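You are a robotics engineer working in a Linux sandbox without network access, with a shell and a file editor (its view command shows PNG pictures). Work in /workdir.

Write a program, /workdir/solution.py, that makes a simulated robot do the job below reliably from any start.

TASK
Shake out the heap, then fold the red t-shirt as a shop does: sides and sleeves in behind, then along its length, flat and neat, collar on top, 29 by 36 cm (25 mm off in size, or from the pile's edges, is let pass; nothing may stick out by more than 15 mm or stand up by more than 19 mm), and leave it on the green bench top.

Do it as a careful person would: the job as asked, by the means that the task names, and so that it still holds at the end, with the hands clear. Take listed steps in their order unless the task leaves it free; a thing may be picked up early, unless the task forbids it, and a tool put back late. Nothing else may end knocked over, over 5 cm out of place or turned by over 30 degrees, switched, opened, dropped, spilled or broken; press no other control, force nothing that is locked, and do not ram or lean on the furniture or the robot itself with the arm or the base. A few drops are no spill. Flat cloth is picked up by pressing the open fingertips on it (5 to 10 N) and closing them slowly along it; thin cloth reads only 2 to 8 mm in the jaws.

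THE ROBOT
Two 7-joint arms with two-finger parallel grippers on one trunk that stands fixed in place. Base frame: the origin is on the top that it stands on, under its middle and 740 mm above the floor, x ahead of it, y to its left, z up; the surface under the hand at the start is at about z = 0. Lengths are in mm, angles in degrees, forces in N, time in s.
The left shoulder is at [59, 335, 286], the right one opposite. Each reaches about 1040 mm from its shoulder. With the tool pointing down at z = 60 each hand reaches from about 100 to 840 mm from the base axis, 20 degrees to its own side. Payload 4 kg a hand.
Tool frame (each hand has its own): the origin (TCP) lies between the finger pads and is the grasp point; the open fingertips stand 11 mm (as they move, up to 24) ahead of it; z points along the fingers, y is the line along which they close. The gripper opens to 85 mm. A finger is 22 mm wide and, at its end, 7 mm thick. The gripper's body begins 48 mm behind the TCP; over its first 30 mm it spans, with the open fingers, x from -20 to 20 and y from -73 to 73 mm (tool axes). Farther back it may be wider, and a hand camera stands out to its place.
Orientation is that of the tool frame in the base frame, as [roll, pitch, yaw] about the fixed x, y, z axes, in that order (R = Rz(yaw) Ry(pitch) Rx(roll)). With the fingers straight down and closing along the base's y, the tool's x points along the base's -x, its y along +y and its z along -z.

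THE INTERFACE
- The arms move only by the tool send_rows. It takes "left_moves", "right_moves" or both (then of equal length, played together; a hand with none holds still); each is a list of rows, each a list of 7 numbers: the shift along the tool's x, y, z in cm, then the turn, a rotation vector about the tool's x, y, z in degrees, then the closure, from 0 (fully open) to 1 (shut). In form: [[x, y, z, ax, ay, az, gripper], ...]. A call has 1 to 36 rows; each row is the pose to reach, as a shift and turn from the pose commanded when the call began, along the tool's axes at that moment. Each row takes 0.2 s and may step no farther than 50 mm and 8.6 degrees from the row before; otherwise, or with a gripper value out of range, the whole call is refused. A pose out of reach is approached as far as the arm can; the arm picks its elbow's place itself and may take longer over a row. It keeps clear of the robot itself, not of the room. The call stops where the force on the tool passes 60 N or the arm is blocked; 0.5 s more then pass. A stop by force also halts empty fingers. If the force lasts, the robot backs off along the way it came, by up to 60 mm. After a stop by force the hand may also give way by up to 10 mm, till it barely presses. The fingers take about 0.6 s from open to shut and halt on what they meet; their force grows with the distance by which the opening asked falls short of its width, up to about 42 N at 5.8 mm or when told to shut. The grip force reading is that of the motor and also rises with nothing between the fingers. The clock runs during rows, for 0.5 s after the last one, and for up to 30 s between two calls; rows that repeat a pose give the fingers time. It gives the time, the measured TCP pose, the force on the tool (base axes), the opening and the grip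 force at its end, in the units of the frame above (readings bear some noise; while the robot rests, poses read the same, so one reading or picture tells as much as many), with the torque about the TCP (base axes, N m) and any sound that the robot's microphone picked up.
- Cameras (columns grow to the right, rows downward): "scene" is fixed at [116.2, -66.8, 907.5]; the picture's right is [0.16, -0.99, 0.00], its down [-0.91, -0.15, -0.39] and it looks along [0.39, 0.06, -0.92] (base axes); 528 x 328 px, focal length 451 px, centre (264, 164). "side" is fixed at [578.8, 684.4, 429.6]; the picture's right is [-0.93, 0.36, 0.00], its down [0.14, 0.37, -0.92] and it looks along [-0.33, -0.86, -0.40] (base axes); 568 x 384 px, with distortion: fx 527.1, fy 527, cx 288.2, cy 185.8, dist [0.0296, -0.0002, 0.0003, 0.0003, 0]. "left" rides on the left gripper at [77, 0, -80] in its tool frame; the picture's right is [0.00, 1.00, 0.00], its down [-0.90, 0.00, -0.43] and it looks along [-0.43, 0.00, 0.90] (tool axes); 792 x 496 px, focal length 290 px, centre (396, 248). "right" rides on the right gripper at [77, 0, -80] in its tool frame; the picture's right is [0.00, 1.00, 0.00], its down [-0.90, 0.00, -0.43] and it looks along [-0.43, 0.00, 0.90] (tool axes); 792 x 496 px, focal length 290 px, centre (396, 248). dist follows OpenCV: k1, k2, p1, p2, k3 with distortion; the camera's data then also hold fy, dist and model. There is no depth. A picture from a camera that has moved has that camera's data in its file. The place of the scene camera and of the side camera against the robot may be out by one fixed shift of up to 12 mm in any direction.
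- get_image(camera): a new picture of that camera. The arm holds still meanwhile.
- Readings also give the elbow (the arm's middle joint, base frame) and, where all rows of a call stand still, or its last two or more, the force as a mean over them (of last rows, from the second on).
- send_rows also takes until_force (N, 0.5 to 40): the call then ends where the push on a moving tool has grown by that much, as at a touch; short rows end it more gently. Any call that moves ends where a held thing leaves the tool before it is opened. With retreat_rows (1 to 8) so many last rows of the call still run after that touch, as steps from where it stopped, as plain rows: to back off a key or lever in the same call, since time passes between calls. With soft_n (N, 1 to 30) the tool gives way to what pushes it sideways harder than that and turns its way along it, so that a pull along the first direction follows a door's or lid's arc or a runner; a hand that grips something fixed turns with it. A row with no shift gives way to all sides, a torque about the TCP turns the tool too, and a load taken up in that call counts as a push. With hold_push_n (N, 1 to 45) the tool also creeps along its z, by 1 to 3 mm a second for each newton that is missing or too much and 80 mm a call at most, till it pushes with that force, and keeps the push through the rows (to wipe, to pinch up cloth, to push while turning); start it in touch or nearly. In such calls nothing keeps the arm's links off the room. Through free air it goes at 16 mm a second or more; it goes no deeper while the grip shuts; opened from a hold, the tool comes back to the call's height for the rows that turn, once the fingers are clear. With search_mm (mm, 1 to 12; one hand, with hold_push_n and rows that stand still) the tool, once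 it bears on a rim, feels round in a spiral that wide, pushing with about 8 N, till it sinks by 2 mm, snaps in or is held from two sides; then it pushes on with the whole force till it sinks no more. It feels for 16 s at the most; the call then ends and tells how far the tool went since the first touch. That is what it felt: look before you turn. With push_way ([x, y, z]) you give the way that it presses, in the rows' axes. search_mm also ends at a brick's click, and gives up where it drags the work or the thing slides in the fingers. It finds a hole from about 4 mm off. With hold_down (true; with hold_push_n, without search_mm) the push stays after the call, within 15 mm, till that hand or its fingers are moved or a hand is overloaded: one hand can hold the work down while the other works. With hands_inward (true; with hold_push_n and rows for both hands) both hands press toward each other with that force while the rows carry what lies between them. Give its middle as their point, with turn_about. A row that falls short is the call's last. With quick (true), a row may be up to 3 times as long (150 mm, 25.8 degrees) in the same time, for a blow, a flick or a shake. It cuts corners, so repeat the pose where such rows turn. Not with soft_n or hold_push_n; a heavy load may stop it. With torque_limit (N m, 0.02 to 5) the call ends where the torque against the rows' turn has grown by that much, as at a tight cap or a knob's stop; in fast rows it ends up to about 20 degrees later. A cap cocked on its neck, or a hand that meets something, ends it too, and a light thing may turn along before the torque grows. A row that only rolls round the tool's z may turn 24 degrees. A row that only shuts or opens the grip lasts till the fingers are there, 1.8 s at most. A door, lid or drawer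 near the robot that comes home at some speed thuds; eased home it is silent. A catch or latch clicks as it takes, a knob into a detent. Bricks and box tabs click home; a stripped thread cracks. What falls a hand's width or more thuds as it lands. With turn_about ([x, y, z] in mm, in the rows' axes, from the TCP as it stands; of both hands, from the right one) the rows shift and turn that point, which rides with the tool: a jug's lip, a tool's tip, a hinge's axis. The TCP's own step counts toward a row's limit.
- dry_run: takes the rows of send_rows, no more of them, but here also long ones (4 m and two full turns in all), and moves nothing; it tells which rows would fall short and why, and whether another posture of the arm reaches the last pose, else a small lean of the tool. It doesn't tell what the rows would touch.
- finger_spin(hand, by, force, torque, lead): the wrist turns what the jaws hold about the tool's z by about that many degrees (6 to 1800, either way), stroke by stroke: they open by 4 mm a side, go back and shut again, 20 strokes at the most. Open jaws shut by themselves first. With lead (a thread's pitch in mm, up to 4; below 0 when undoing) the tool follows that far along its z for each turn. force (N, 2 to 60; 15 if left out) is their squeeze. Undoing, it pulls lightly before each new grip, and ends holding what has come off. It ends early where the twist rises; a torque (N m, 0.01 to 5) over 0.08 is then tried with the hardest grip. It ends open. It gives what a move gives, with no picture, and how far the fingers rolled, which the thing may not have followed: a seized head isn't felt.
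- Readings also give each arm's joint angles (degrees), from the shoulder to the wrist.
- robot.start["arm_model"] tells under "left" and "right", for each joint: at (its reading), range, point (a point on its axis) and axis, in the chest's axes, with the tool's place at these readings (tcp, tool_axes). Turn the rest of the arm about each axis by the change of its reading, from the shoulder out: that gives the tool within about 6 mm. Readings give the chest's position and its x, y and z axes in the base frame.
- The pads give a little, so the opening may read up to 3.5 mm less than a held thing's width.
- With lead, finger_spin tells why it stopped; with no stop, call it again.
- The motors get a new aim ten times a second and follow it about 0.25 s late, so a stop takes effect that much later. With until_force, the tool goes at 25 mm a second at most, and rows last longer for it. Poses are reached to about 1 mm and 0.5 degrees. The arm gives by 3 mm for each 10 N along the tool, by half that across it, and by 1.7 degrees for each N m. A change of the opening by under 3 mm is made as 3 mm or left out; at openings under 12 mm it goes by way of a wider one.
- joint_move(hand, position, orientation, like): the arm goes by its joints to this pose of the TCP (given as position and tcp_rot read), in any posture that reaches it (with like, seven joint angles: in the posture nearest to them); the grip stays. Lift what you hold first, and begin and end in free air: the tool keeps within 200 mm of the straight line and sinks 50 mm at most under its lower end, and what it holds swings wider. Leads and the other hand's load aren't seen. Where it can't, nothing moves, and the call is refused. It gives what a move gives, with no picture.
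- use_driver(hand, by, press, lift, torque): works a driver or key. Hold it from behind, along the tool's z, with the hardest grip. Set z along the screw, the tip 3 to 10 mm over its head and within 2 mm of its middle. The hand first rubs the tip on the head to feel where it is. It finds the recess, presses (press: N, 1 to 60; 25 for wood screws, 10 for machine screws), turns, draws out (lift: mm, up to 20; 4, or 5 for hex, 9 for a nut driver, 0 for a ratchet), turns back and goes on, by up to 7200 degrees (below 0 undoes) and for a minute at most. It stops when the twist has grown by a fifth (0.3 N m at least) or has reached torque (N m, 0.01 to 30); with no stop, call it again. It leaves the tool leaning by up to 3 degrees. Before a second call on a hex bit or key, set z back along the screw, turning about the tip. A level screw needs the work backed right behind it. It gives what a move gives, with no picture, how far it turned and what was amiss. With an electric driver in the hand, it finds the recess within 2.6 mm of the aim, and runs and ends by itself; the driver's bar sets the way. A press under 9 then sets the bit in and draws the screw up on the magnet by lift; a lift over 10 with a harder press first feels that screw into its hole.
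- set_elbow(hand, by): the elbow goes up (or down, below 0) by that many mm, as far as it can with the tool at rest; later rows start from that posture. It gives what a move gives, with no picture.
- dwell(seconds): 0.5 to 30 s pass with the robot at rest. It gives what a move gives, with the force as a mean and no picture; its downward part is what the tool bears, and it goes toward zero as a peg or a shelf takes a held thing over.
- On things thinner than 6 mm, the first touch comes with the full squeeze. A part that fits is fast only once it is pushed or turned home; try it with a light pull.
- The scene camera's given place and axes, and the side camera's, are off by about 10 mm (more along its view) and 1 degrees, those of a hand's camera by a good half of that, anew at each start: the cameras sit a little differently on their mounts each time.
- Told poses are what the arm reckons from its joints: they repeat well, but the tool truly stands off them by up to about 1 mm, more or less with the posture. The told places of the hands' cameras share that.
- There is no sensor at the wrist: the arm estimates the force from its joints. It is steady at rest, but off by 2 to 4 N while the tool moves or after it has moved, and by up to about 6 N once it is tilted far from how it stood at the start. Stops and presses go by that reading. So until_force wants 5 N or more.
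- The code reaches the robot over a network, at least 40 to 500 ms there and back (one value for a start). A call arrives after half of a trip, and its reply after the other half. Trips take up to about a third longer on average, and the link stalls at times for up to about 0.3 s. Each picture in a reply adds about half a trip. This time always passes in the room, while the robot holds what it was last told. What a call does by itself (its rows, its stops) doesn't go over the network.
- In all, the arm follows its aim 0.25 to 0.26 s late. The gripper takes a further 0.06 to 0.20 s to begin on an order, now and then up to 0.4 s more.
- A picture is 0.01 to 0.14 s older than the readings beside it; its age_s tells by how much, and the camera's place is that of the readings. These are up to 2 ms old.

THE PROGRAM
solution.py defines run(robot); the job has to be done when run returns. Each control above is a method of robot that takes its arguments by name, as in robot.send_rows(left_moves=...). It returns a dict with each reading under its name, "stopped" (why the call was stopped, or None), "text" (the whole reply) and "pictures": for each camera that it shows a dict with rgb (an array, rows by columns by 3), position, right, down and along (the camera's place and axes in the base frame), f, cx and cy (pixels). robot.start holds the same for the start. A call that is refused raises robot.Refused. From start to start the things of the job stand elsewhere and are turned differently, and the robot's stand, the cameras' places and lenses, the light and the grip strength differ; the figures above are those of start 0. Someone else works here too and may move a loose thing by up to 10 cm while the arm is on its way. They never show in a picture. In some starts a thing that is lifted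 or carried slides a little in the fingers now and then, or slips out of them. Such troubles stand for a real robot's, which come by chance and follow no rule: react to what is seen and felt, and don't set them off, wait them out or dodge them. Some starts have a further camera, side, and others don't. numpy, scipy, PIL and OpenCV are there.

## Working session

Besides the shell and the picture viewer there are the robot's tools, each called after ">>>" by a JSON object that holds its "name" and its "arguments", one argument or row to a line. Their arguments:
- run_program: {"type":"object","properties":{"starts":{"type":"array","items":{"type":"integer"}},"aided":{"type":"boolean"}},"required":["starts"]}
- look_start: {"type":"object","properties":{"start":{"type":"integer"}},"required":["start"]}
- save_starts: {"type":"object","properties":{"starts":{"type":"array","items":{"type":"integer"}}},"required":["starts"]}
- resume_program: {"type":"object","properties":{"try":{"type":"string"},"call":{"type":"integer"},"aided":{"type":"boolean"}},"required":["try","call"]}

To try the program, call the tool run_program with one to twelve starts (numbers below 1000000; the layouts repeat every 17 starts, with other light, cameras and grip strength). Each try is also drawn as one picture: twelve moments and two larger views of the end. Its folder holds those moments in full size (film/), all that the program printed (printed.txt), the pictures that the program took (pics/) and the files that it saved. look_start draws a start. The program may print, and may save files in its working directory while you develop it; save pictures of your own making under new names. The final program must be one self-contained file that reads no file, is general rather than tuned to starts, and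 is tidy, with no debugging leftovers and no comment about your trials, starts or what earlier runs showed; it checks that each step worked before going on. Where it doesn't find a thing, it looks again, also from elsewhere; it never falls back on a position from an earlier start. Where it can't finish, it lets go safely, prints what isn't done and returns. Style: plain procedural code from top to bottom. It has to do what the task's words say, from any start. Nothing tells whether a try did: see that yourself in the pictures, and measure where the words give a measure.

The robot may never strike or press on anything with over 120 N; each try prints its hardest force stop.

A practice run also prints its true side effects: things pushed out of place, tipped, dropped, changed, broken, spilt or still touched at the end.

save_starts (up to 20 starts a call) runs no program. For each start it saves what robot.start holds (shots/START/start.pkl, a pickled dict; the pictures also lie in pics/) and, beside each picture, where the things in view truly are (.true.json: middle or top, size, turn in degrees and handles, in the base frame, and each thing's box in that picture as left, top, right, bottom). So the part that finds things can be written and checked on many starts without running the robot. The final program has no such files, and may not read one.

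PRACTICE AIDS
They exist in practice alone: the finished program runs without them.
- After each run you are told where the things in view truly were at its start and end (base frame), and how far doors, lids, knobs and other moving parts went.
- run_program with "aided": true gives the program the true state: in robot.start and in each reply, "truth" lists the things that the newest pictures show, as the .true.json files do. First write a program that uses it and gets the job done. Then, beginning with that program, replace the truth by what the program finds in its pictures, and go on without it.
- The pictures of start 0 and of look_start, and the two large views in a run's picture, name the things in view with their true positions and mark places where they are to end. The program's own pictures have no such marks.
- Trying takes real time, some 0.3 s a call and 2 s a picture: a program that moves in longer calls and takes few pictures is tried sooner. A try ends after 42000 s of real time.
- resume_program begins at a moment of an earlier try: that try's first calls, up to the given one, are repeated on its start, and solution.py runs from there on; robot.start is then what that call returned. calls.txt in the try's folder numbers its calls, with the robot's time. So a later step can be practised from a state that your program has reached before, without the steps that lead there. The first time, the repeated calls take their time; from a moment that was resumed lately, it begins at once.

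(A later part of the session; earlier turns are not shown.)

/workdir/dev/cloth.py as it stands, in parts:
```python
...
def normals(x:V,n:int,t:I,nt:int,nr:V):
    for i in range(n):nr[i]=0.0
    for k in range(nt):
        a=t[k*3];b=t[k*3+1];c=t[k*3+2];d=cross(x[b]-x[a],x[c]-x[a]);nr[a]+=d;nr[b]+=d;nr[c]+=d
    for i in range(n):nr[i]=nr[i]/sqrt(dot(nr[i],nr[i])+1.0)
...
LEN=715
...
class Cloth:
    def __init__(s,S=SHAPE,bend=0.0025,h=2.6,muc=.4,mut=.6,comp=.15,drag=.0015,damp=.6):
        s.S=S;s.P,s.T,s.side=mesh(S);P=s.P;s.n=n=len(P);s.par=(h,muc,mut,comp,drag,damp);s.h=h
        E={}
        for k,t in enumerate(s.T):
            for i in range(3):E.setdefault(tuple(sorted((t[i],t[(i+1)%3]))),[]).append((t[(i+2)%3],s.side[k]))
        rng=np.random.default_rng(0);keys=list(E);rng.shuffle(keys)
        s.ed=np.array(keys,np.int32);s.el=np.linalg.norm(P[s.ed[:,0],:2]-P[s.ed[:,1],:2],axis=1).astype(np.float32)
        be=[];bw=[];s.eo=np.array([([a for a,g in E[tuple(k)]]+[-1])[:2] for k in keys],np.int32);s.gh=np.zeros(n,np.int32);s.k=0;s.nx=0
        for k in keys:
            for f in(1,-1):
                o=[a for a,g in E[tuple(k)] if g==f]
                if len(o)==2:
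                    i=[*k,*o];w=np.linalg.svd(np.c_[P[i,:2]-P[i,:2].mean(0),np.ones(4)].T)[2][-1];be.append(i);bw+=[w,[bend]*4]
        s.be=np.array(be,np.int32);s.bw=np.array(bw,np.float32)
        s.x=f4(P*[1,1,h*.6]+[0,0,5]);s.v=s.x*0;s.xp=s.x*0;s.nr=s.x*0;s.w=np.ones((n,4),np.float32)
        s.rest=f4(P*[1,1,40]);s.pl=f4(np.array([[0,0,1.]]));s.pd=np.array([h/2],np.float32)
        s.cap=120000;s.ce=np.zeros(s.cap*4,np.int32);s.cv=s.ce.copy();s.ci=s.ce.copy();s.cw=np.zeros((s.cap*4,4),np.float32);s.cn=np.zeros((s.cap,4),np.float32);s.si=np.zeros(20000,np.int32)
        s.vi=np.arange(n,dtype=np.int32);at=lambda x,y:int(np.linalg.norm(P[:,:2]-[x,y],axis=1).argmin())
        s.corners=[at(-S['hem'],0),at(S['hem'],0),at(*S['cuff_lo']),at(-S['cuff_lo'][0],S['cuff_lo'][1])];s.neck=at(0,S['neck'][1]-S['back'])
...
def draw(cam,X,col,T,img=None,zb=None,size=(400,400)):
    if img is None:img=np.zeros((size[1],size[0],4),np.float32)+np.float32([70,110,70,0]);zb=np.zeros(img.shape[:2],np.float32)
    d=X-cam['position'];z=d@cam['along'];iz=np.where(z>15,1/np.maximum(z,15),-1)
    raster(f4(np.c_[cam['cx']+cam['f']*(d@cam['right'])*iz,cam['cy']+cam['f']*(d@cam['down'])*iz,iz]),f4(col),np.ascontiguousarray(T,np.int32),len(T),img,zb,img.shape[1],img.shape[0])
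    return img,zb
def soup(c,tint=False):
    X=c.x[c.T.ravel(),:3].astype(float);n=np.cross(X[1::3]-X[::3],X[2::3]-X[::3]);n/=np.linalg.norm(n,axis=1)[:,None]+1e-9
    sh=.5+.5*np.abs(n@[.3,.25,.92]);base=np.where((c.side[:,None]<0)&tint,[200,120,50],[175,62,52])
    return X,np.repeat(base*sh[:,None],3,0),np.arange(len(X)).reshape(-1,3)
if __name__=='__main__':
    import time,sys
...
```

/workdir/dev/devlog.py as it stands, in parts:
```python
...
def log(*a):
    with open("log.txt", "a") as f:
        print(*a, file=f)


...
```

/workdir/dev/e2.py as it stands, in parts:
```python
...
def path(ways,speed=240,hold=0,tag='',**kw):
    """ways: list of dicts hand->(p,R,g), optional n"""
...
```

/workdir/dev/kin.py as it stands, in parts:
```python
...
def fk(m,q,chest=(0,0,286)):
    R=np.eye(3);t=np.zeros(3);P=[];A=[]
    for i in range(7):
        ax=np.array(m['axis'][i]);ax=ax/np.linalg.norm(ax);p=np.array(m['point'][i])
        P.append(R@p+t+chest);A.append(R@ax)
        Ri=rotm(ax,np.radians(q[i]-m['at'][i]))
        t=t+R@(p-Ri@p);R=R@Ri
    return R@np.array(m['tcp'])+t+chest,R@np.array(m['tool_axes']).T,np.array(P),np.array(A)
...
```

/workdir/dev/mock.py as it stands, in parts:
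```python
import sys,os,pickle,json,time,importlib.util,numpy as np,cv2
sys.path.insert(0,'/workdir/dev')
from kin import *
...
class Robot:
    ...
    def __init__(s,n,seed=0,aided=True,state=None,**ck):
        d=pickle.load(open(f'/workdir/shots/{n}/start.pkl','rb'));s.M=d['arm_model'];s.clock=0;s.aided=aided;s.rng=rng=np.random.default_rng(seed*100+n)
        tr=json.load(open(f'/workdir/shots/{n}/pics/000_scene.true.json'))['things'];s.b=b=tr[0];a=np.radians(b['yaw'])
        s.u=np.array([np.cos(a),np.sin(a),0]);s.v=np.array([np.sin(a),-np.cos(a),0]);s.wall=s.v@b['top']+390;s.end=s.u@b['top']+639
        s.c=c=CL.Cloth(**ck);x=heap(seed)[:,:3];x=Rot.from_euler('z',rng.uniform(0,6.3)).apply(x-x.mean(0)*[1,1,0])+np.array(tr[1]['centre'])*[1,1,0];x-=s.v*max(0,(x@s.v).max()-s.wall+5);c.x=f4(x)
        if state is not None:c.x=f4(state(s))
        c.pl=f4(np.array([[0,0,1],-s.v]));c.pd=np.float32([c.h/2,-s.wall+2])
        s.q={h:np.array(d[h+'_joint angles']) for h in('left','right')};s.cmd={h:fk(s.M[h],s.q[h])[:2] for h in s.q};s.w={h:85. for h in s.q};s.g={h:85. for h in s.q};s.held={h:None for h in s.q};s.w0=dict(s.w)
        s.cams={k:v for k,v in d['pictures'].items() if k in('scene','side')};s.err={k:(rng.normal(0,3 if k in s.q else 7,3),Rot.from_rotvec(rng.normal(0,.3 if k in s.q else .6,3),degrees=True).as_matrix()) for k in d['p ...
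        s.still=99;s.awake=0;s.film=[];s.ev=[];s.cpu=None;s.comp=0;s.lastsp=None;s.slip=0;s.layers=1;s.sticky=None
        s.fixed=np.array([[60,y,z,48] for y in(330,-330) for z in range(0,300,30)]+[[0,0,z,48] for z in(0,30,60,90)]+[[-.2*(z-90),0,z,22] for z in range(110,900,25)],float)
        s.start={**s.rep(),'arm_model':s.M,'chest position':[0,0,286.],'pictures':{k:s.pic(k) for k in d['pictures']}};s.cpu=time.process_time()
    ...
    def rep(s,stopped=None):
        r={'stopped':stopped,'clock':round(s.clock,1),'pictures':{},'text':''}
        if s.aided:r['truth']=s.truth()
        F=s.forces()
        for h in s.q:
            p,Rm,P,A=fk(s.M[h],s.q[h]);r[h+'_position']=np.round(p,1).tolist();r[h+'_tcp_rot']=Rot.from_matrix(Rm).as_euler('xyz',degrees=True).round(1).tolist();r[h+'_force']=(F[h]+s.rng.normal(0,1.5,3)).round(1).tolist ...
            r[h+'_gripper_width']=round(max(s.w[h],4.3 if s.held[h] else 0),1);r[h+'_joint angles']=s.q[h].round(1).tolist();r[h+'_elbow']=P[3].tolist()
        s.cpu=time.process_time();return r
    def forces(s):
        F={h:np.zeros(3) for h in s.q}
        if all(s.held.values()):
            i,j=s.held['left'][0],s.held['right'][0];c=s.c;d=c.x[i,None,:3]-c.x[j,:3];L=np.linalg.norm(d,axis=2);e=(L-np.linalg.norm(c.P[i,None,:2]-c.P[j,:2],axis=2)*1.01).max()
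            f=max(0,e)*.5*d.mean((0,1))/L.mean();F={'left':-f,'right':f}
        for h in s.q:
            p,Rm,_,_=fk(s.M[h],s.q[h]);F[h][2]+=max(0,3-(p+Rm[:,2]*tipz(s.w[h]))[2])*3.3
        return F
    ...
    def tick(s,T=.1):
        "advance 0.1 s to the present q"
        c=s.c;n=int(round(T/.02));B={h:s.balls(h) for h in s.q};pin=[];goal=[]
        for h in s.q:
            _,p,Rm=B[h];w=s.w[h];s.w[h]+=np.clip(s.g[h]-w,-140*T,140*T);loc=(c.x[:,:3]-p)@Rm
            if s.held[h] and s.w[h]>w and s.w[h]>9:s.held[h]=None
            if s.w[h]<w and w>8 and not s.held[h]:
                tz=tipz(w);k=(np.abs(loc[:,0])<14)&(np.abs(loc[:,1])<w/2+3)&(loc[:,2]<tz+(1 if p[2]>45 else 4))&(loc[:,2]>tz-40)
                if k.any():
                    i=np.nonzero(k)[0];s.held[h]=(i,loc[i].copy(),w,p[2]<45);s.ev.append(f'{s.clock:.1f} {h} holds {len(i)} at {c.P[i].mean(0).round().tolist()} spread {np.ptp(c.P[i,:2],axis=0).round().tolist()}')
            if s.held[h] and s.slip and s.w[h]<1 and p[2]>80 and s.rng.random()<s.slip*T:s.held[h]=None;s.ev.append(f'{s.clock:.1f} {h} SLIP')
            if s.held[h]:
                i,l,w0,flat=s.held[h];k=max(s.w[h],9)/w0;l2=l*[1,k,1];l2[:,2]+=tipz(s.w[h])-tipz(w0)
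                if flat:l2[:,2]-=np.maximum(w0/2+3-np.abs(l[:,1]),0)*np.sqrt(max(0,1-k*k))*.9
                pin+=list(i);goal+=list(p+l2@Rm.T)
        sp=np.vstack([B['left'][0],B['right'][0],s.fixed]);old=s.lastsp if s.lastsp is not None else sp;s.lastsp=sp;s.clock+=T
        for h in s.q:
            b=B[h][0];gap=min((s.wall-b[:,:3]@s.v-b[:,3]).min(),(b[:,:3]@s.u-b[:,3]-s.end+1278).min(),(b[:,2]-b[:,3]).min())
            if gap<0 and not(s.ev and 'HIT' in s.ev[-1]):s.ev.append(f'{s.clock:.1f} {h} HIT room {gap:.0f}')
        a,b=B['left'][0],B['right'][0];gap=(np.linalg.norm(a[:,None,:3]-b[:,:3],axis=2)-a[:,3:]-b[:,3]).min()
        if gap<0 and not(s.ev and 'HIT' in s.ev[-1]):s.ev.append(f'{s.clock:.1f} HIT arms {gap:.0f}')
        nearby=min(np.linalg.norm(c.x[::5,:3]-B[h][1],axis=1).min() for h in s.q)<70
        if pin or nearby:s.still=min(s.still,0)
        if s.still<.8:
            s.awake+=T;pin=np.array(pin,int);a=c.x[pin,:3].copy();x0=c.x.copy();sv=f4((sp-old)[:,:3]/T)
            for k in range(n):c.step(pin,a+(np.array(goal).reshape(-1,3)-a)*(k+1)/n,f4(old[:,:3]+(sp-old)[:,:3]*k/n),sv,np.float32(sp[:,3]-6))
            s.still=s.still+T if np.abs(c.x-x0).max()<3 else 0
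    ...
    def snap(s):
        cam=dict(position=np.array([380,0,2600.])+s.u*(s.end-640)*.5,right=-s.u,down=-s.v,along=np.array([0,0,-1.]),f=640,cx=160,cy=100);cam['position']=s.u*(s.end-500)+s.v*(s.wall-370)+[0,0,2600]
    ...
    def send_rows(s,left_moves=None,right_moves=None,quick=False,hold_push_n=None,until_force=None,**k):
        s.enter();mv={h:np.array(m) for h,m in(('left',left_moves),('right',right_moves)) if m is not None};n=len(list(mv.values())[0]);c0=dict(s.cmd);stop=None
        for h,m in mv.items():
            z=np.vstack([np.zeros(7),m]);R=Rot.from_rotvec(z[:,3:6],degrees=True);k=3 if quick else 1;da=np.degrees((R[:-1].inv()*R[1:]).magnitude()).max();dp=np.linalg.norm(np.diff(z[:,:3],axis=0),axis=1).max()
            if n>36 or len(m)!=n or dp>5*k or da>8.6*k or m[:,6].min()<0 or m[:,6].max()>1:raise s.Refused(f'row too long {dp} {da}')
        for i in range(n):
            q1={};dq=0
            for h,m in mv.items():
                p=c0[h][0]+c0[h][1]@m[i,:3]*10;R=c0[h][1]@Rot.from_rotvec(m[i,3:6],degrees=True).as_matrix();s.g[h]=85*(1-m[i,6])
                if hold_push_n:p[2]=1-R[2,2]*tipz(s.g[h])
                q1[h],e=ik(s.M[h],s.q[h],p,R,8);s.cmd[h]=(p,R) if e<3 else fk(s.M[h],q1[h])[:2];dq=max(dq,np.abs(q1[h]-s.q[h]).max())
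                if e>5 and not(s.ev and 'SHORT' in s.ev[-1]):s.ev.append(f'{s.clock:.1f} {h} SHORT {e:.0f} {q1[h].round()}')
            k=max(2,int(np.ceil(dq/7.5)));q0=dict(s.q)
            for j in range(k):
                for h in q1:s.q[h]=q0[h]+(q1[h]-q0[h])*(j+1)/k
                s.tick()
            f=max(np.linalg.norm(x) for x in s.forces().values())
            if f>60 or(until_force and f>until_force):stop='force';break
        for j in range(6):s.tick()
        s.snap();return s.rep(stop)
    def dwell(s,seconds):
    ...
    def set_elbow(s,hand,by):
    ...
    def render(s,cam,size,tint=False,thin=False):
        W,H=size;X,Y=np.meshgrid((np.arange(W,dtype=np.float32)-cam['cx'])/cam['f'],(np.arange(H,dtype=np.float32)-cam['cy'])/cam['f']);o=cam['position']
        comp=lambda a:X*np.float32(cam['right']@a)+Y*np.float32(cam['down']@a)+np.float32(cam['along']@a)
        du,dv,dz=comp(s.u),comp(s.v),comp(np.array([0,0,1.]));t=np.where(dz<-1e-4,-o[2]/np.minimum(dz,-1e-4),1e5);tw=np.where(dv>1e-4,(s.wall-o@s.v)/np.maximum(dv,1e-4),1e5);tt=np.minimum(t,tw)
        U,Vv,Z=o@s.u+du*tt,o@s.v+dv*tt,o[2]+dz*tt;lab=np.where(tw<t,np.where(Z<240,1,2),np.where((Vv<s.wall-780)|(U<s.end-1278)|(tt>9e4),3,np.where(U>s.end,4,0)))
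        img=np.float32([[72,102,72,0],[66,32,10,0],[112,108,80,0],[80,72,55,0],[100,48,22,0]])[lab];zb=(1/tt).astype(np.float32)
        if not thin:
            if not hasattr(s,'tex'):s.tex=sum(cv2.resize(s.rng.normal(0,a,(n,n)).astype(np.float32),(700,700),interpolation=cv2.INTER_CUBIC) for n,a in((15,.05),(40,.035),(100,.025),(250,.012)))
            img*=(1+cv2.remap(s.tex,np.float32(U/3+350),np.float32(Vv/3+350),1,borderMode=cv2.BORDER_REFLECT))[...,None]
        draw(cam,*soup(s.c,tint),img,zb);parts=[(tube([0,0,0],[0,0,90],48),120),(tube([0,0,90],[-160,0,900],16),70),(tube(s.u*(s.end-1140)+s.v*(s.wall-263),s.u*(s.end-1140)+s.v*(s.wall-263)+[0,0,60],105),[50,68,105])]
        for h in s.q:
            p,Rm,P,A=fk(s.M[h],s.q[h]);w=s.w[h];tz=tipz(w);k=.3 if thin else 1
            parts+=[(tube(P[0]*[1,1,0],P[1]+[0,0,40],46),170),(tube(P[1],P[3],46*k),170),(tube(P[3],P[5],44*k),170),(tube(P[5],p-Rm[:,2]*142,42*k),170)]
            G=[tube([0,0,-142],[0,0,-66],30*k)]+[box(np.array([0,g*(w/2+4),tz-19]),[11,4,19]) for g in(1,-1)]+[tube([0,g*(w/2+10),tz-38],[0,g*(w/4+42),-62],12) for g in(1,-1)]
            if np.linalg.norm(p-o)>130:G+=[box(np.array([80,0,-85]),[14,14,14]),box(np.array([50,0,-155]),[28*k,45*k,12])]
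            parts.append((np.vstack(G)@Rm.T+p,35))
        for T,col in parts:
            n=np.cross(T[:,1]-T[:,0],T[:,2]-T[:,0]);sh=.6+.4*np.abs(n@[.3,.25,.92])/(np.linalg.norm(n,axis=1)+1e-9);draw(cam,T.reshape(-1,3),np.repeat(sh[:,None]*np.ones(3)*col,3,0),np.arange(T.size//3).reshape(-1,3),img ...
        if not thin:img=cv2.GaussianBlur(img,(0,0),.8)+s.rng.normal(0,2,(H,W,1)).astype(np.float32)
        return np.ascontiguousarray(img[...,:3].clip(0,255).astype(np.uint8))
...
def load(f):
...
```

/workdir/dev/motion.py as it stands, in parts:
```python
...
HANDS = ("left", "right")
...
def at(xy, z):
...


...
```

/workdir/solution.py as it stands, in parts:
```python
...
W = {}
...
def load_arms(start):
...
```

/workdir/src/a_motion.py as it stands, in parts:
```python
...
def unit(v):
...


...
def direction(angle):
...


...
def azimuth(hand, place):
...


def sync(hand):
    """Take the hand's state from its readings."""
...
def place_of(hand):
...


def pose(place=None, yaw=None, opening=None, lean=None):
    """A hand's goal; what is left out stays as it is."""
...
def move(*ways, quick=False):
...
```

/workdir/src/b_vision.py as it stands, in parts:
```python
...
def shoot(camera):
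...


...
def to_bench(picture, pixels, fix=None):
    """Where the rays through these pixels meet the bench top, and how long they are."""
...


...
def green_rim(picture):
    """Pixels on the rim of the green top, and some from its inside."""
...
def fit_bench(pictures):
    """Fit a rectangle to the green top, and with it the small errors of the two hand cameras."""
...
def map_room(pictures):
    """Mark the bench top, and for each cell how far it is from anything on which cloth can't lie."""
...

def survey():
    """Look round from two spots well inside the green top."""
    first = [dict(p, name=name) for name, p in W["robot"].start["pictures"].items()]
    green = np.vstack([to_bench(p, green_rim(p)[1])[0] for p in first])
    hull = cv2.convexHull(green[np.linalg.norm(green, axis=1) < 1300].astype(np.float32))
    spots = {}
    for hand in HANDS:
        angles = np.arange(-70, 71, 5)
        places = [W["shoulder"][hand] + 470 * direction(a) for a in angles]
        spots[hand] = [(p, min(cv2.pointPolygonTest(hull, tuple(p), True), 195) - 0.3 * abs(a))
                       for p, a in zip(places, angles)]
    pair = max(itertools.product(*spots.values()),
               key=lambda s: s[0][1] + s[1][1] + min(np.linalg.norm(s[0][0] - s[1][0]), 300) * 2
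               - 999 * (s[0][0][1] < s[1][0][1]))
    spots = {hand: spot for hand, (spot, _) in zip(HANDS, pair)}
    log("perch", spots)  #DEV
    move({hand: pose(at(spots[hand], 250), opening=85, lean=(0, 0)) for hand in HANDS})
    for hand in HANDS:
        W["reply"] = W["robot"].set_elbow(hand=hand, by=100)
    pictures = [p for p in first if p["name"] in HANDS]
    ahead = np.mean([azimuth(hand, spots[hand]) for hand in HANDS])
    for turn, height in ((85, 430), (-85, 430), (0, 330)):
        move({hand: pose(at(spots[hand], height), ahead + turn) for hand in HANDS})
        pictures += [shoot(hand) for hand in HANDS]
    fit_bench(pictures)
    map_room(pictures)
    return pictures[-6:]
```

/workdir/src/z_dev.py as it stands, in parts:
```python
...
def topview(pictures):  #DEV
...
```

View /workdir/v/a.png

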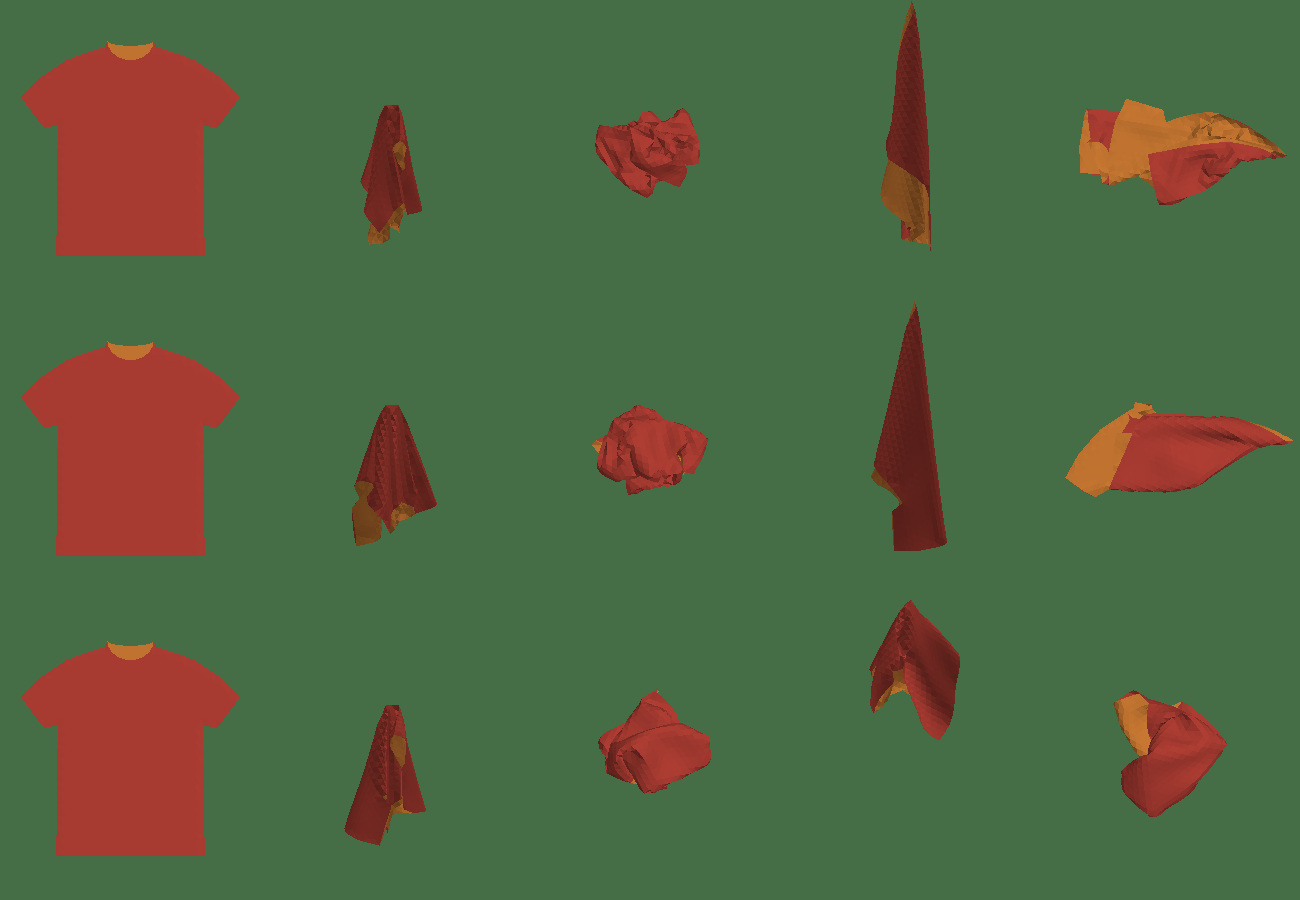

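```bash
cd /workdir && python3 - <<'E'
s=open('dev/cloth.py').read()
s=s.replace("res=22","res=24").replace("bend=0.0025","bend=0.0035")
s=s.replace("if __name__=='__main__':",'''def texture():
    t=np.ones((2,800,800),np.float32);X,D=np.meshgrid(np.arange(800)-400.,np.arange(800.))
    t*=1+.04*np.sin(X*2*np.pi/9)
    for k,(arcs) in enumerate((((77,0,65),(85,20,68)),((77,0,17),(85,20,17)))):
        m=np.zeros((800,800),np.uint8)
        for w,top,dep in arcs:
            a=np.linspace(0,np.pi,60);cv2.polylines(m,[np.int32(np.c_[400+w*np.cos(a),top+dep*np.sin(a)+1])],False,255,3)
        t[k]*=1-.25*cv2.GaussianBlur(m,(0,0),1)/255
    return t
TEX=texture()
def draw_cloth(c,cam,img,zb,tint):
    X=c.x[c.T.ravel(),:3].astype(float);normals(c.x,c.n,c.T,len(c.T),c.nr);n=np.cross(X[1::3]-X[::3],X[2::3]-X[::3]);n/=np.linalg.norm(n,axis=1)[:,None]+1e-9
    sh=np.repeat((.5+.5*np.abs(n@[.3,.25,.92]))*c.side,3);P=c.P[c.T.ravel()];z0=zb.copy();uv=np.zeros_like(img)
    draw(cam,X,np.c_[P[:,0]+400,LEN-P[:,1],sh],np.arange(len(X)).reshape(-1,3),uv,zb);m=zb>z0;q=uv[m];back=(q[:,2]<0)
    img[m,:3]=np.where((back&tint)[:,None],[200,120,50],[185,68,57])*(np.abs(q[:,2])*TEX[back.astype(int),q[:,1].astype(int).clip(0,799),q[:,0].astype(int).clip(0,799)])[:,None]
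if __name__=='__main__':''')
open('dev/cloth.py','w').write(s)
s=open('dev/mock.py').read()
s=s.replace("draw(cam,*soup(s.c,tint),img,zb);","CL.draw_cloth(s.c,cam,img,zb,tint);")
s=s.replace("if f>60 or(until_force and f>until_force):stop='force';break","if f>60 or(until_force and f>until_force):stop='force';break\n            if s.lost:stop='the held thing left the tool';s.lost=False;break")
s=s.replace("s.held[h]=None;s.ev.append(f'{s.clock:.1f} {h} SLIP')","s.held[h]=None;s.lost=True;s.ev.append(f'{s.clock:.1f} {h} SLIP')")
s=s.replace("s.slip=0;","s.slip=float(os.environ.get('SLIP',0));s.lost=False;")
s=s.replace("        for j in range(6):s.tick()\n        s.snap()","        if stop:s.cmd={h:fk(s.M[h],s.q[h])[:2] for h in s.q}\n        for j in range(6):s.tick()\n        s.snap()")
s=s.replace("        sp=np.vstack([B['left'][0]","        if all(s.held.values()) and np.linalg.norm(s.forces()['left'][:2])>30:h=('left','right')[s.rng.integers(2)];s.held[h]=None;s.lost=True;s.ev.append(f'{s.clock:.1f} {h} TORN');pin=[];goal=[]\n        sp=np.vstack([B['left'][0]")
s=s.replace("f=max(0,e)*.5*d.mean","f=max(0,e)*.3*d.mean")
s=s.replace("r[h+'_force']=(F[h]+s.rng.normal(0,1.5,3))","r[h+'_force']=(F[h]+s.rng.normal(0,1.0,3))")
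open('dev/mock.py','w').write(s)
E
cat > build.sh <<'E'
#!/bin/bash
# dev build -> $1 (default dev_solution.py); "final" strips the DEV lines into solution.py
cd /workdir
if [ "$1" = final ]; then cat src/[a-y]_*.py | grep -v '#DEV$' > solution.py; else cat src/[a-z]_*.py > ${1:-dev_solution.py}; fi
E
chmod +x build.sh; ./build.sh
cat > dev/t3.py <<'E'
import sys,os;sys.path.insert(0,'/workdir/dev')
from mock import *
os.makedirs('/workdir/loc/t',exist_ok=True);os.chdir('/workdir/loc/t');os.system('rm -f *')
np.set_printoptions(precision=1,suppress=True,linewidth=200)
ims=[]
for n in map(int,sys.argv[1:]):
    m=load('/workdir/dev_solution.py');r=Robot(n,0);W=m.W
    real=pickle.load(open(f'/workdir/shots/{n}/start.pkl','rb'))['pictures']
    W.update(robot=r,reply=r.start,cast={},fix={});m.load_arms(r.start);t=time.time()
    try:P=m.survey()
    except Exception as e:print(n,repr(e),r.ev);continue
    b=W['bench'];print(n,'angle %.2f wall %.1f left %.1f right %.0f front %.0f'%(b['angle']-(r.b['yaw']-90),b['wall']-r.wall,b['left']-r.end,b['right']-r.end+1278,b['front']-r.wall+780),'clock',round(r.clock),'comp',round(r.comp,1),r.ev)
    for h,p in zip(('left','right'),P[-2:]):
        _,R,_,_=fk(r.M[h],r.q[h]);d,E=r.err[h];E=R@E@R.T;true={**p,'position':p['position']+R@d,**{a:E@p[a] for a in('right','down','along')}}
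        px=np.array([[x,y] for x in(150,396,650) for y in(50,250)],float);T=m.to_bench(true,px,np.zeros(6))[0]
        print('  ',h,np.linalg.norm(m.to_bench(p,px,np.zeros(6))[0]-T,axis=1),np.linalg.norm(m.to_bench(p,px)[0]-T,axis=1),r.q[h])
    im=m.topview(P);im[W['room']<0]//=3;ims.append(cv2.resize(im[::-1,::-1,::-1],None,fx=.4,fy=.4))
ims+=[ims[0]*0]*(-len(ims)%3);cv2.imwrite('/workdir/v/a.png',np.vstack([np.hstack(ims[i:i+3]) for i in range(0,len(ims),3)]))
E
time python3 dev/t3.py 0 1 3 12 13 14
```

```text
0 angle -0.00 wall -1.7 left -1.8 right 1 front 0 clock 22 comp 0.1 []
   left [3.3 4.5 2.6 4.  1.6 4.1] [0.2 0.4 0.5 0.6 1.1 1.6] [ 41.1  24.6  42.7  74.1 -16.4  87.3   7.1]
   right [3.5 3.1 3.8 2.1 7.8 8.8] [0.1 0.5 0.6 0.8 1.4 1.8] [ 16.8  22.6  26.8  73.7 -10.   86.    1.4]
1 angle -0.01 wall -1.0 left -1.1 right -1 front -1 clock 24 comp 0.1 []
   left [2.7 2.2 2.3 0.8 3.2 2.6] [0.8 1.1 0.7 0.8 0.8 1. ] [ 39.6  26.   49.1  74.1 -19.4  88.3 -20.4]
   right [2.1 3.8 2.9 4.1 4.  5.3] [1.8 1.8 1.3 1.2 0.9 0.8] [ 83.8  22.9  29.9  73.7 -11.2  86.3 -27.5]
3 Trouble('the way is not free') []
12 angle -0.01 wall -1.5 left -1.5 right 0 front -0 clock 18 comp 0.1 []
   left [ 2.8  4.6  5.   7.2  9.5 14.3] [1.1 1.1 1.  1.2 1.  1.4] [-16.8  24.2 -26.9  72.1  10.7  86.1 -13.8]
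   right [6.4 7.2 3.4 2.1 3.  3.4] [1.3 1.6 1.1 1.3 1.  1.1] [ 31.3  23.3  34.2  73.9 -12.9  86.5   6.4]
13 angle 0.02 wall -1.0 left -1.4 right -0 front -1 clock 22 comp 0.1 []
   left [3.4 1.5 3.9 3.7 6.3 9.2] [0.6 0.7 0.5 0.5 0.7 0.9] [ 52.4  23.7  36.1  73.8 -13.7  86.8  12.1]
   right [2.1 2.1 2.8 2.2 4.5 4.6] [1.1 1.1 0.7 0.8 0.5 0.6] [-48.   24.6 -29.   72.1  11.7  86.2  -9.6]
14 Trouble('the way is not free') []
real	0m20.551s
user	0m21.333s
sys	0m0.660s
```

View /workdir/v/a.png

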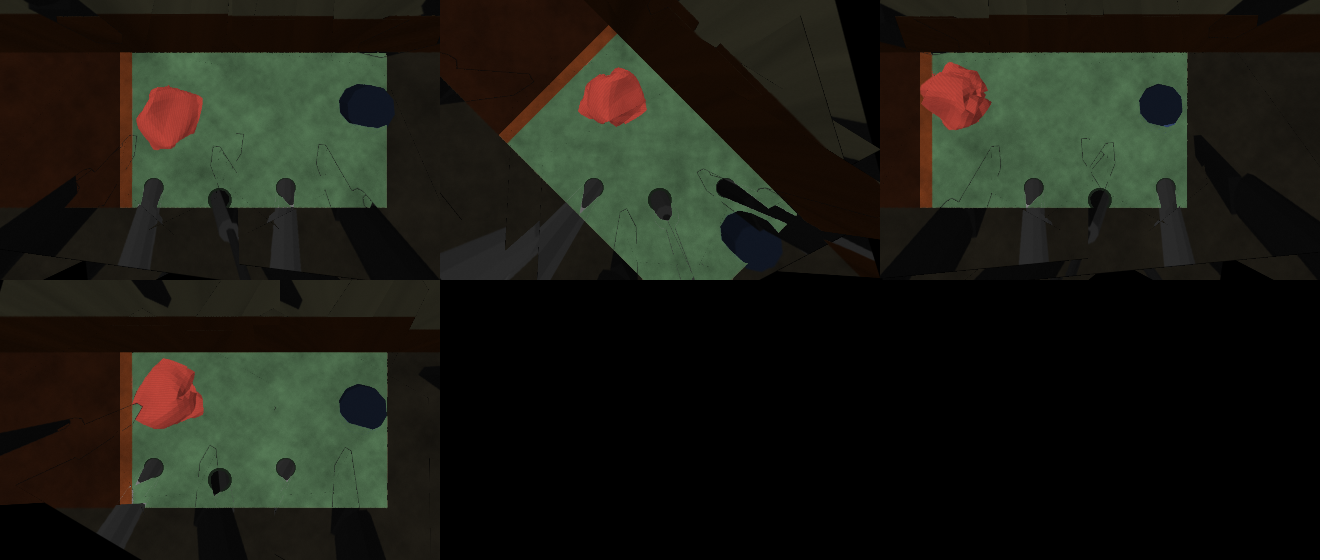

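```bash
cd /workdir && grep -v "^ *T" loc/t/log.txt | cut -c1-170 | head -60
```

```text
perch {'left': array([514. , 208.4]), 'right': array([ 530., -330.])}
#survey:456 rows 2 clock 1.1 dt 1.1 real -0 miss 0  
    l [514, 208, 250, -180, 85, 0, 0] F [2.0, -0.5, -1.4] w 85.0 q [-14, 31, -47, 83, 23, 75, 145]
    r [530, -330, 250, 180, 85, 0, 0] F [2.0, -0.4, -0.3] w 85.0 q [-29, 32, -48, 83, 24, 76, 160]
risk 4
#survey:462 rows 35 clock 12.2 dt 11.1 real 0 miss 0  
    l [514, 208, 430, 78, 85, 0, 0] F [1.6, -0.2, 0.8] w 85.0 q [48, 25, 61, 60, -24, 102, -74]
    r [530, -330, 430, 78, 85, 0, 0] F [1.1, 0.6, 3.0] w 85.0 q [8, 19, 14, 59, -5, 98, 81]
#survey:462 rows 23 clock 17.9 dt 5.7 real 0 miss 0  
    l [514, 208, 430, -92, 85, 0, 0] F [1.9, -0.4, -0.3] w 85.0 q [30, 20, 26, 59, -9, 99, 85]
    r [530, -330, 430, -92, 85, 0, 0] F [-1.4, -0.9, 0.9] w 85.0 q [26, 22, 45, 59, -17, 100, -79]
#survey:462 rows 12 clock 21.4 dt 3.5 real 0 miss 0  
    l [514, 208, 330, -8, 85, 0, 0] F [0.9, -0.2, -0.6] w 85.0 q [41, 25, 43, 74, -16, 87, 7]
    r [530, -330, 330, -8, 85, 0, 0] F [1.5, -0.4, -0.7] w 85.0 q [17, 23, 27, 74, -10, 86, 1]
bench [-0.0, -41.53, 736.34, -837.34, 438.19, -3.93, 1.44, -0.81, -0.07, 0.06, 0.18, -2.55, -1.22, -3.72, 0.01, 0.44, -0.53] [453 881 155 485] 1.33
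perch {'left': array([522.9, 248.4]), 'right': array([258.6,  96. ])}
#survey:456 rows 6 clock 1.9 dt 1.9 real -0 miss 0  
    l [523, 248, 250, -180, 85, 0, 0] F [2.5, -0.5, 0.7] w 85.0 q [-24, 37, -61, 83, 32, 79, 143]
    r [259, 96, 250, 180, 85, 0, 0] F [1.7, -0.3, 1.2] w 85.0 q [49, 26, -24, 84, 11, 72, 106]
risk 9
#survey:462 rows 36 clock 13.2 dt 11.3 real 0 miss 0  
    l [523, 248, 412, 83, 85, 0, 0] F [-0.8, -0.9, -0.0] w 85.0 q [42, 27, 61, 60, -25, 103, -74]
    r [259, 96, 412, 119, 85, 0, 0] F [0.7, 1.3, 0.0] w 85.0 q [74, 21, 15, 59, -6, 99, 59]
#survey:462 rows 4 clock 14.7 dt 1.5 real 0 miss 0  
    l [523, 248, 430, 112, 85, 0, 0] F [0.9, -0.3, 0.3] w 85.0 q [45, 27, 68, 60, -28, 104, -101]
    r [259, 96, 430, 112, 85, 0, 0] F [0.7, 0.7, 1.6] w 85.0 q [75, 20, 17, 59, -6, 99, 52]
risk 8
#survey:462 rows 23 clock 20.4 dt 5.7 real 0 miss 0  
    l [523, 248, 430, -58, 85, 0, 0] F [0.3, 1.2, 1.2] w 85.0 q [28, 20, 32, 59, -12, 99, 56]
    r [259, 96, 430, -58, 85, 0, 0] F [-1.5, -1.1, 0.2] w 85.0 q [93, 23, 49, 59, -18, 101, -108]
risk 0
#survey:462 rows 12 clock 23.9 dt 3.5 real 0 miss 0  
    l [523, 248, 330, 28, 85, 0, 0] F [1.4, 0.1, -1.4] w 85.0 q [40, 26, 49, 74, -19, 88, -20]
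    r [259, 96, 330, 28, 85, 0, 0] F [-0.3, -0.0, -0.8] w 85.0 q [84, 23, 30, 74, -11, 86, -28]
bench [-45.01, -342.86, 437.13, -539.85, 738.3, -1.62, -1.12, 1.61, -0.12, 0.04, -0.21, 0.69, -2.58, -0.83, 0.18, 0.04, -0.17] [478 951  48 764] 1.33
perch {'left': array([329.6, -55. ]), 'right': array([ 445. , -599.6])}
risk 105
perch {'left': array([530., 330.]), 'right': array([ 522.9, -248.4])}
risk 1
#survey:456 rows 7 clock 2.1 dt 2.1 real -0 miss 0  
    l [530, 330, 250, 180, 85, 0, 0] F [0.8, 0.9, 0.1] w 85.0 q [16, 25, 24, 85, -10, 72, -170]
    r [523, -248, 250, 180, 85, 0, 0] F [0.6, -0.9, 1.1] w 85.0 q [13, 24, 4, 85, -2, 72, 172]
risk 1
#survey:462 rows 13 clock 8.8 dt 6.7 real 0 miss 0  
    l [530, 330, 430, 90, 85, 0, 0] F [-0.7, 1.8, 1.6] w 85.0 q [-8, 20, -13, 58, 5, 98, -93]
    r [523, -248, 430, 90, 85, 0, 0] F [0.1, -2.0, -0.6] w 85.0 q [22, 20, 21, 59, -7, 99, 86]
#survey:462 rows 23 clock 14.5 dt 5.7 real 0 miss 0  
    l [530, 330, 430, -80, 85, 0, 0] F [0.2, 0.0, 0.5] w 85.0 q [-25, 25, -46, 57, 19, 100, 66]
    r [523, -248, 430, -80, 85, 0, 0] F [-0.3, 0.3, -0.7] w 85.0 q [40, 24, 54, 60, -21, 101, -74]
#survey:462 rows 12 clock 18.0 dt 3.5 real 0 miss 0  
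    l [530, 330, 330, 5, 85, 0, 0] F [-1.5, -0.6, -1.7] w 85.0 q [-17, 24, -27, 72, 11, 86, -14]
    r [523, -248, 330, 5, 85, 0, 0] F [0.7, 0.6, 0.2] w 85.0 q [31, 23, 34, 74, -13, 86, 6]
bench [-0.01, -42.39, 736.49, -437.95, 838.55, -3.73, -2.36, 4.8, 0.33, -0.25, -0.1, -0.99, 1.19, 3.94, 0.1, 0.22, -0.47] [408 762 524 231] 1.3
perch {'left': array([467.,  95.]), 'right': array([ 467., -565.])}
risk 5
#survey:456 rows 8 clock 2.3 dt 2.3 real -0 miss 0  
    l [467, 95, 250, -180, 85, 0, 0] F [-0.9, 1.2, 0.5] w 85.0 q [9, 28, -33, 84, 16, 73, 136]
    r [467, -565, 250, 180, 85, 0, 0] F [-0.7, 0.3, -0.5] w 85.0 q [-69, 47, -80, 83, 46, 88, 171]
risk 1
#survey:462 rows 32 clock 12.8 dt 10.5 real 0 miss 0  
```

```bash
cd /workdir && python3 - <<'E'
s=open('src/b_vision.py').read()
i=s.index("def survey():")
s=s[:i]+'''def raise_elbows():
    """Bring an elbow that has drifted sideways back up."""
    for hand in HANDS:
        angles = W["reply"][hand + "_joint angles"]
        if abs(angles[2] + 0.2 * angles[6]) > 18 and angles[1] > 11:
            W["reply"] = W["robot"].set_elbow(hand=hand, by=100)
            log("elbow", hand, I(angles), I(W["reply"][hand + "_joint angles"]), W["reply"]["clock"])  #DEV
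            sync(hand)


def survey():
    """Look round from two spots well inside the green top."""
    first = [dict(p, name=name) for name, p in W["robot"].start["pictures"].items()]
    green = np.vstack([to_bench(p, green_rim(p)[1])[0] for p in first])
    hull = cv2.convexHull(green[np.linalg.norm(green, axis=1) < 1300].astype(np.float32))
    spots, merits = {}, {}
    for hand in HANDS:
        reach, angle = np.array(list(itertools.product((470, 430, 390), range(-70, 71, 5)))).T
        spots[hand] = W["shoulder"][hand] + (reach * direction(angle)).T
        inside = [cv2.pointPolygonTest(hull, tuple(p), True) for p in spots[hand]]
        merits[hand] = (np.minimum(inside, 170) + 0.2 * reach - 0.3 * np.abs(angle)
                        - 0.03 * np.linalg.norm(spots[hand] - place_of(hand)[:2], axis=1))
    apart = (spots["left"][:, None] - spots["right"]) @ unit(place_of("left") - place_of("right"))[:2]
    merit = merits["left"][:, None] + merits["right"] + np.minimum(apart, 320)
    spots = {hand: spots[hand][k] for hand, k in zip(HANDS, np.unravel_index(merit.argmax(), merit.shape))}
    log("perch", spots)  #DEV
    ahead = np.mean([azimuth(hand, spots[hand]) for hand in HANDS])
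    move({hand: pose(at(spots[hand], 250), opening=85, lean=(0, 0)) for hand in HANDS},
         {hand: pose(yaw=ahead) for hand in HANDS})
    raise_elbows()
    pictures = [p for p in first if p["name"] in HANDS]
    for turn, height in ((80, 380), (-80, 380), (0, 380)):
        move({hand: pose(at(spots[hand], height), ahead + turn) for hand in HANDS})
        pictures += [shoot(hand) for hand in HANDS]
    fit_bench(pictures)
    map_room(pictures)
    return pictures[-6:]
'''
open('src/b_vision.py','w').write(s)
E
./build.sh; time python3 dev/t3.py 0 1 2 3 4 5 6 7 8 9 10 11 12 13 14 15 16 | cut -c1-150; grep -E "elbow|perch|risk" loc/t/log.txt | head -40
```

```text
0 angle 0.01 wall -1.0 left -1.4 right -1 front -1 clock 18 comp 0.1 []
   left [3.1 4.3 2.5 4.  1.7 4.5] [1.  1.  0.8 0.8 0.7 0.7] [ 7.  21.9 -4.6 63.8  1.7 94.3 -6.2]
   right [3.4 3.6 3.8 2.5 8.3 9.6] [1.1 1.1 0.7 0.7 0.4 0.4] [-3.7 22.  -5.8 63.7  2.1 94.3 -6.6]
1 angle -0.04 wall -0.9 left -1.0 right -1 front -1 clock 20 comp 0.1 []
   left [2.9 2.5 2.4 0.8 3.3 2.6] [1.4 1.5 1.  1.1 0.7 0.8] [  7.4  21.8   4.2  63.9  -1.6  94.4 -21.1]
   right [2.1 3.9 3.1 4.3 4.3 5.7] [1.5 1.6 1.  1.  0.6 0.7] [ 48.3  21.9  14.1  64.2  -5.2  94.6 -18.1]
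2 angle 0.00 wall -1.1 left -1.1 right -1 front -1 clock 20 comp 0.1 []
   left [3.5 5.2 3.9 4.4 4.3 4.1] [1.2 1.5 0.8 0.8 0.5 0.3] [13.6 21.7  6.4 64.  -2.4 94.4 -2.9]
   right [4.3 5.5 2.5 1.3 2.8 2.9] [1.2 1.1 0.9 0.8 0.5 0.1] [ 1.1 21.8  2.1 63.9 -0.8 94.3 -4.2]
3 Trouble('the way is not free') []
4 angle -0.03 wall -0.9 left -1.0 right -1 front -1 clock 21 comp 0.1 []
   left [ 7.2 15.5  3.2  8.2  4.8  7.3] [1.4 1.5 1.1 1.1 0.7 0.8] [ 10.3  10.2   7.   79.7  -1.3  90.1 -21. ]
   right [ 7.4  7.2  6.8  8.   6.8 10.2] [1.  1.1 0.9 0.9 0.8 0.9] [ 38.9  21.9  -1.7  63.7   0.7  94.4 -22.9]
5 angle -0.01 wall -1.2 left -1.1 right -1 front -1 clock 19 comp 0.1 []
   left [3.1 5.2 2.7 2.1 5.7 8.3] [1.2 1.3 0.8 0.9 0.4 0.7] [14.3 21.9 15.7 64.3 -5.8 94.6  2.3]
   right [9.1 8.2 6.3 4.6 5.5 1.7] [1.4 1.5 1.1 1.  0.8 0.4] [-3.4 22.1 -5.4 63.6  2.1 94.4 -4. ]
6 angle -0.01 wall -1.0 left -1.1 right -1 front -1 clock 22 comp 0.1 []
   left [ 6.9  7.2  7.1  9.7 10.1 16.9] [1.4 1.6 0.8 0.9 0.5 0.6] [17.1 21.8  3.8 63.9 -1.4 94.4 -6.2]
   right [1.4 1.4 1.5 2.5 3.4 4.3] [1.2 1.3 0.8 0.9 0.4 0.5] [ 0.5 21.8  1.2 63.9 -0.4 94.3 -7. ]
7 angle -0.01 wall -1.1 left -1.4 right -0 front -0 clock 21 comp 0.1 []
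   left [ 9.8 11.6  5.   6.4  2.7  7.2] [0.5 0.7 0.6 0.9 1.  1.4] [ 25.9  10.3  13.9  79.8  -2.4  90.2 -22.1]
   right [7.2 6.5 5.8 5.1 5.2 5.2] [0.5 1.  0.7 1.2 1.4 1.9] [ 36.7  10.3   2.3  79.6  -0.4  90.1 -24.4]
8 angle -0.05 wall -1.0 left -1.0 right -0 front -2 clock 21 comp 0.1 []
   left [ 6.5  8.3  8.2  9.8  9.9 12.5] [1.4 1.8 1.  1.2 0.7 0.9] [  8.   15.9   4.7  72.4  -1.3  91.8 -21.1]
   right [4.9 6.1 2.3 4.6 2.8 6.8] [1.1 1.5 0.8 1.2 0.8 1.1] [ 38.7  21.9  -1.8  63.7   0.6  94.4 -22.8]
9 angle -0.01 wall -1.0 left -1.2 right -1 front -1 clock 20 comp 0.1 []
   left [11.  14.5 11.6 13.1 12.9 13.2] [1.5 1.5 1.1 0.9 0.8 0.5] [ 8.8 21.7  6.6 64.  -2.5 94.4 -0.3]
   right [ 5.8  9.5  6.1  5.4 10.4  9.8] [1.2 1.3 0.7 0.8 0.4 0.5] [ 1.  21.8  1.9 63.8 -0.8 94.4 -1.8]
10 angle 0.02 wall -1.4 left -1.5 right -1 front -1 clock 18 comp 0.1 []
   left [ 7.6 12.6  5.7  8.3  4.6  6.9] [0.9 0.9 0.9 1.  0.9 1. ] [ 20.2  21.7   9.   64.1  -3.3  94.4 -12.1]
   right [3.4 3.2 3.2 3.8 5.2 7.8] [1.  0.9 0.8 0.6 0.8 0.8] [  9.   22.3  -9.8  63.5   3.7  94.4 -17.8]
11 angle -0.01 wall -1.2 left -1.3 right -1 front -1 clock 19 comp 0.1 []
   left [3.4 4.1 3.4 3.  5.5 6.1] [0.8 1.  0.9 0.9 0.9 0.8] [13.7 21.8  6.4 63.9 -2.4 94.4 -2.9]
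   right [ 7.6 11.9  1.5  4.   1.4  3. ] [0.9 1.  0.7 0.8 0.5 0.6] [ 1.6 21.8  2.9 63.8 -1.1 94.4 -4. ]
12 angle 0.01 wall -1.4 left -1.7 right -0 front -1 clock 21 comp 0.1 []
   left [ 3.3  4.8  5.3  7.6  9.9 15. ] [0.6 0.9 0.8 1.  1.2 1.5] [ -7.7  22.5 -12.7  63.4   4.8  94.5  -8.7]
   right [6.6 7.7 3.3 2.2 3.1 3.9] [1.2 1.4 1.2 1.2 1.1 1. ] [11.6 21.8  2.9 63.9 -1.1 94.3 -4. ]
13 angle 0.03 wall -0.8 left -1.3 right -2 front -2 clock 20 comp 0.1 []
   left [ 3.6  1.7  4.3  4.2  7.  10.2] [1.3 1.2 1.  0.7 0.7 0.3] [ 28.6  21.8   6.3  63.9  -2.3  94.5 -10.4]
   right [2.4 2.4 2.9 2.3 4.7 4.7] [1.7 1.6 1.1 0.9 0.7 0. ] [  1.2  16.    2.   72.3  -0.5  91.8 -11.8]
14 angle 0.02 wall -0.9 left -1.6 right -0 front -0 clock 21 comp 0.1 []
   left [ 5.2  7.3  9.  10.1 13.  14.5] [0.5 0.7 1.  1.1 1.6 1.7] [ 14.4  10.2   5.8  79.7  -1.   90.1 -26.2]
   right [ 8.5 14.3  3.4  4.7  5.4  6.5] [1.1 1.2 0.8 1.  0.9 1.4] [ 42.3  10.5  -3.2  79.5   0.6  90.1 -28. ]
15 angle 0.02 wall -0.9 left -1.3 right -2 front -2 clock 18 comp 0.1 []
   left [2.8 3.8 1.8 3.1 0.9 4.4] [1.4 1.6 0.9 0.7 0.8 0.5] [22.7 21.7 13.1 64.2 -4.8 94.5 -5.9]
   right [ 8.3 12.9  7.7 10.9  7.  11. ] [1.6 1.6 1.  0.8 0.7 0.3] [  0.2  22.1  -7.8  63.7   2.9  94.3 -12.2]
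16 angle 0.02 wall -1.7 left -1.8 right -1 front -0 clock 18 comp 0.1 []
   left [1.1 3.9 2.7 4.8 6.1 8.6] [0.4 0.3 0.7 0.7 1.2 1.2] [ 18.3  21.8   5.8  63.9  -2.2  94.4 -13.1]
   right [7.  9.5 5.6 6.6 4.5 4.6] [0.5 0.6 0.7 0.9 1.2 1.5] [ 13.2  21.9  -2.7  63.7   1.   94.4 -15.6]
perch {'left': array([522.9, 248.4]), 'right': array([ 530., -330.])}
perch {'left': array([528.2, 289. ]), 'right': array([420. , -27.9])}
elbow left [-4, 25, -13, 84, 6, 72, -27] [7, 24, 3, 84, -1, 72, -21] 8.2
perch {'left': array([522.9, 248.4]), 'right': array([ 530., -330.])}
elbow right [-13, 26, -20, 84, 9, 72, -12] [2, 24, 3, 84, -1, 72, -4] 8.0
perch {'left': array([362.1, -30. ]), 'right': array([ 413.5, -494.8])}
risk 111
perch {'left': array([448.5, 296. ]), 'right': array([420. , -27.9])}
elbow left [-14, 16, -24, 99, 7, 67, -29] [9, 14, 5, 100, -1, 67, -21] 8.4
perch {'left': array([528.2, 289. ]), 'right': array([ 530., -330.])}
perch {'left': array([514. , 208.4]), 'right': array([ 530., -330.])}
elbow left [33, 25, 27, 85, -12, 73, 3] [16, 24, 2, 84, -1, 72, -6] 8.6
elbow right [-11, 25, -16, 84, 7, 72, -14] [1, 24, 2, 84, -1, 72, -7] 10.3
perch {'left': array([436.7, 229.1]), 'right': array([ 379.5, -106.3])}
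elbow right [11, 16, -30, 98, 9, 67, -34] [38, 14, 3, 99, -1, 67, -24] 8.4
perch {'left': array([488.4, 292.5]), 'right': array([420. , -27.9])}
elbow left [-6, 20, -15, 92, 5, 69, -28] [7, 19, 3, 92, -1, 69, -21] 8.4
perch {'left': array([528.2, 289. ]), 'right': array([ 530., -330.])}
elbow right [-16, 26, -24, 84, 11, 72, -12] [2, 24, 3, 84, -1, 72, -1] 8.2
perch {'left': array([514. , 208.4]), 'right': array([ 514. , -208.4])}
perch {'left': array([522.9, 248.4]), 'right': array([ 530., -330.])}
perch {'left': array([530., 330.]), 'right': array([ 522.9, -248.4])}
risk 1
elbow right [38, 28, 44, 86, -20, 74, 13] [12, 24, 4, 85, -2, 72, -4] 8.6
perch {'left': array([486. , 131.4]), 'right': array([ 490., -330.])}
elbow right [-13, 20, -17, 92, 6, 69, -18] [2, 19, 3, 92, -1, 69, -11] 8.2
perch {'left': array([444.1, 262.3]), 'right': array([335.8, -54.2])}
elbow left [-8, 16, -23, 99, 6, 67, -34] [13, 14, 4, 100, -1, 67, -26] 8.4
perch {'left': array([514. , 208.4]), 'right': array([ 528.2, -289. ])}
perch {'left': array([514. , 208.4]), 'right': array([ 514. , -208.4])}
real	0m34.608s
user	0m38.397s
sys	0m1.641s
```

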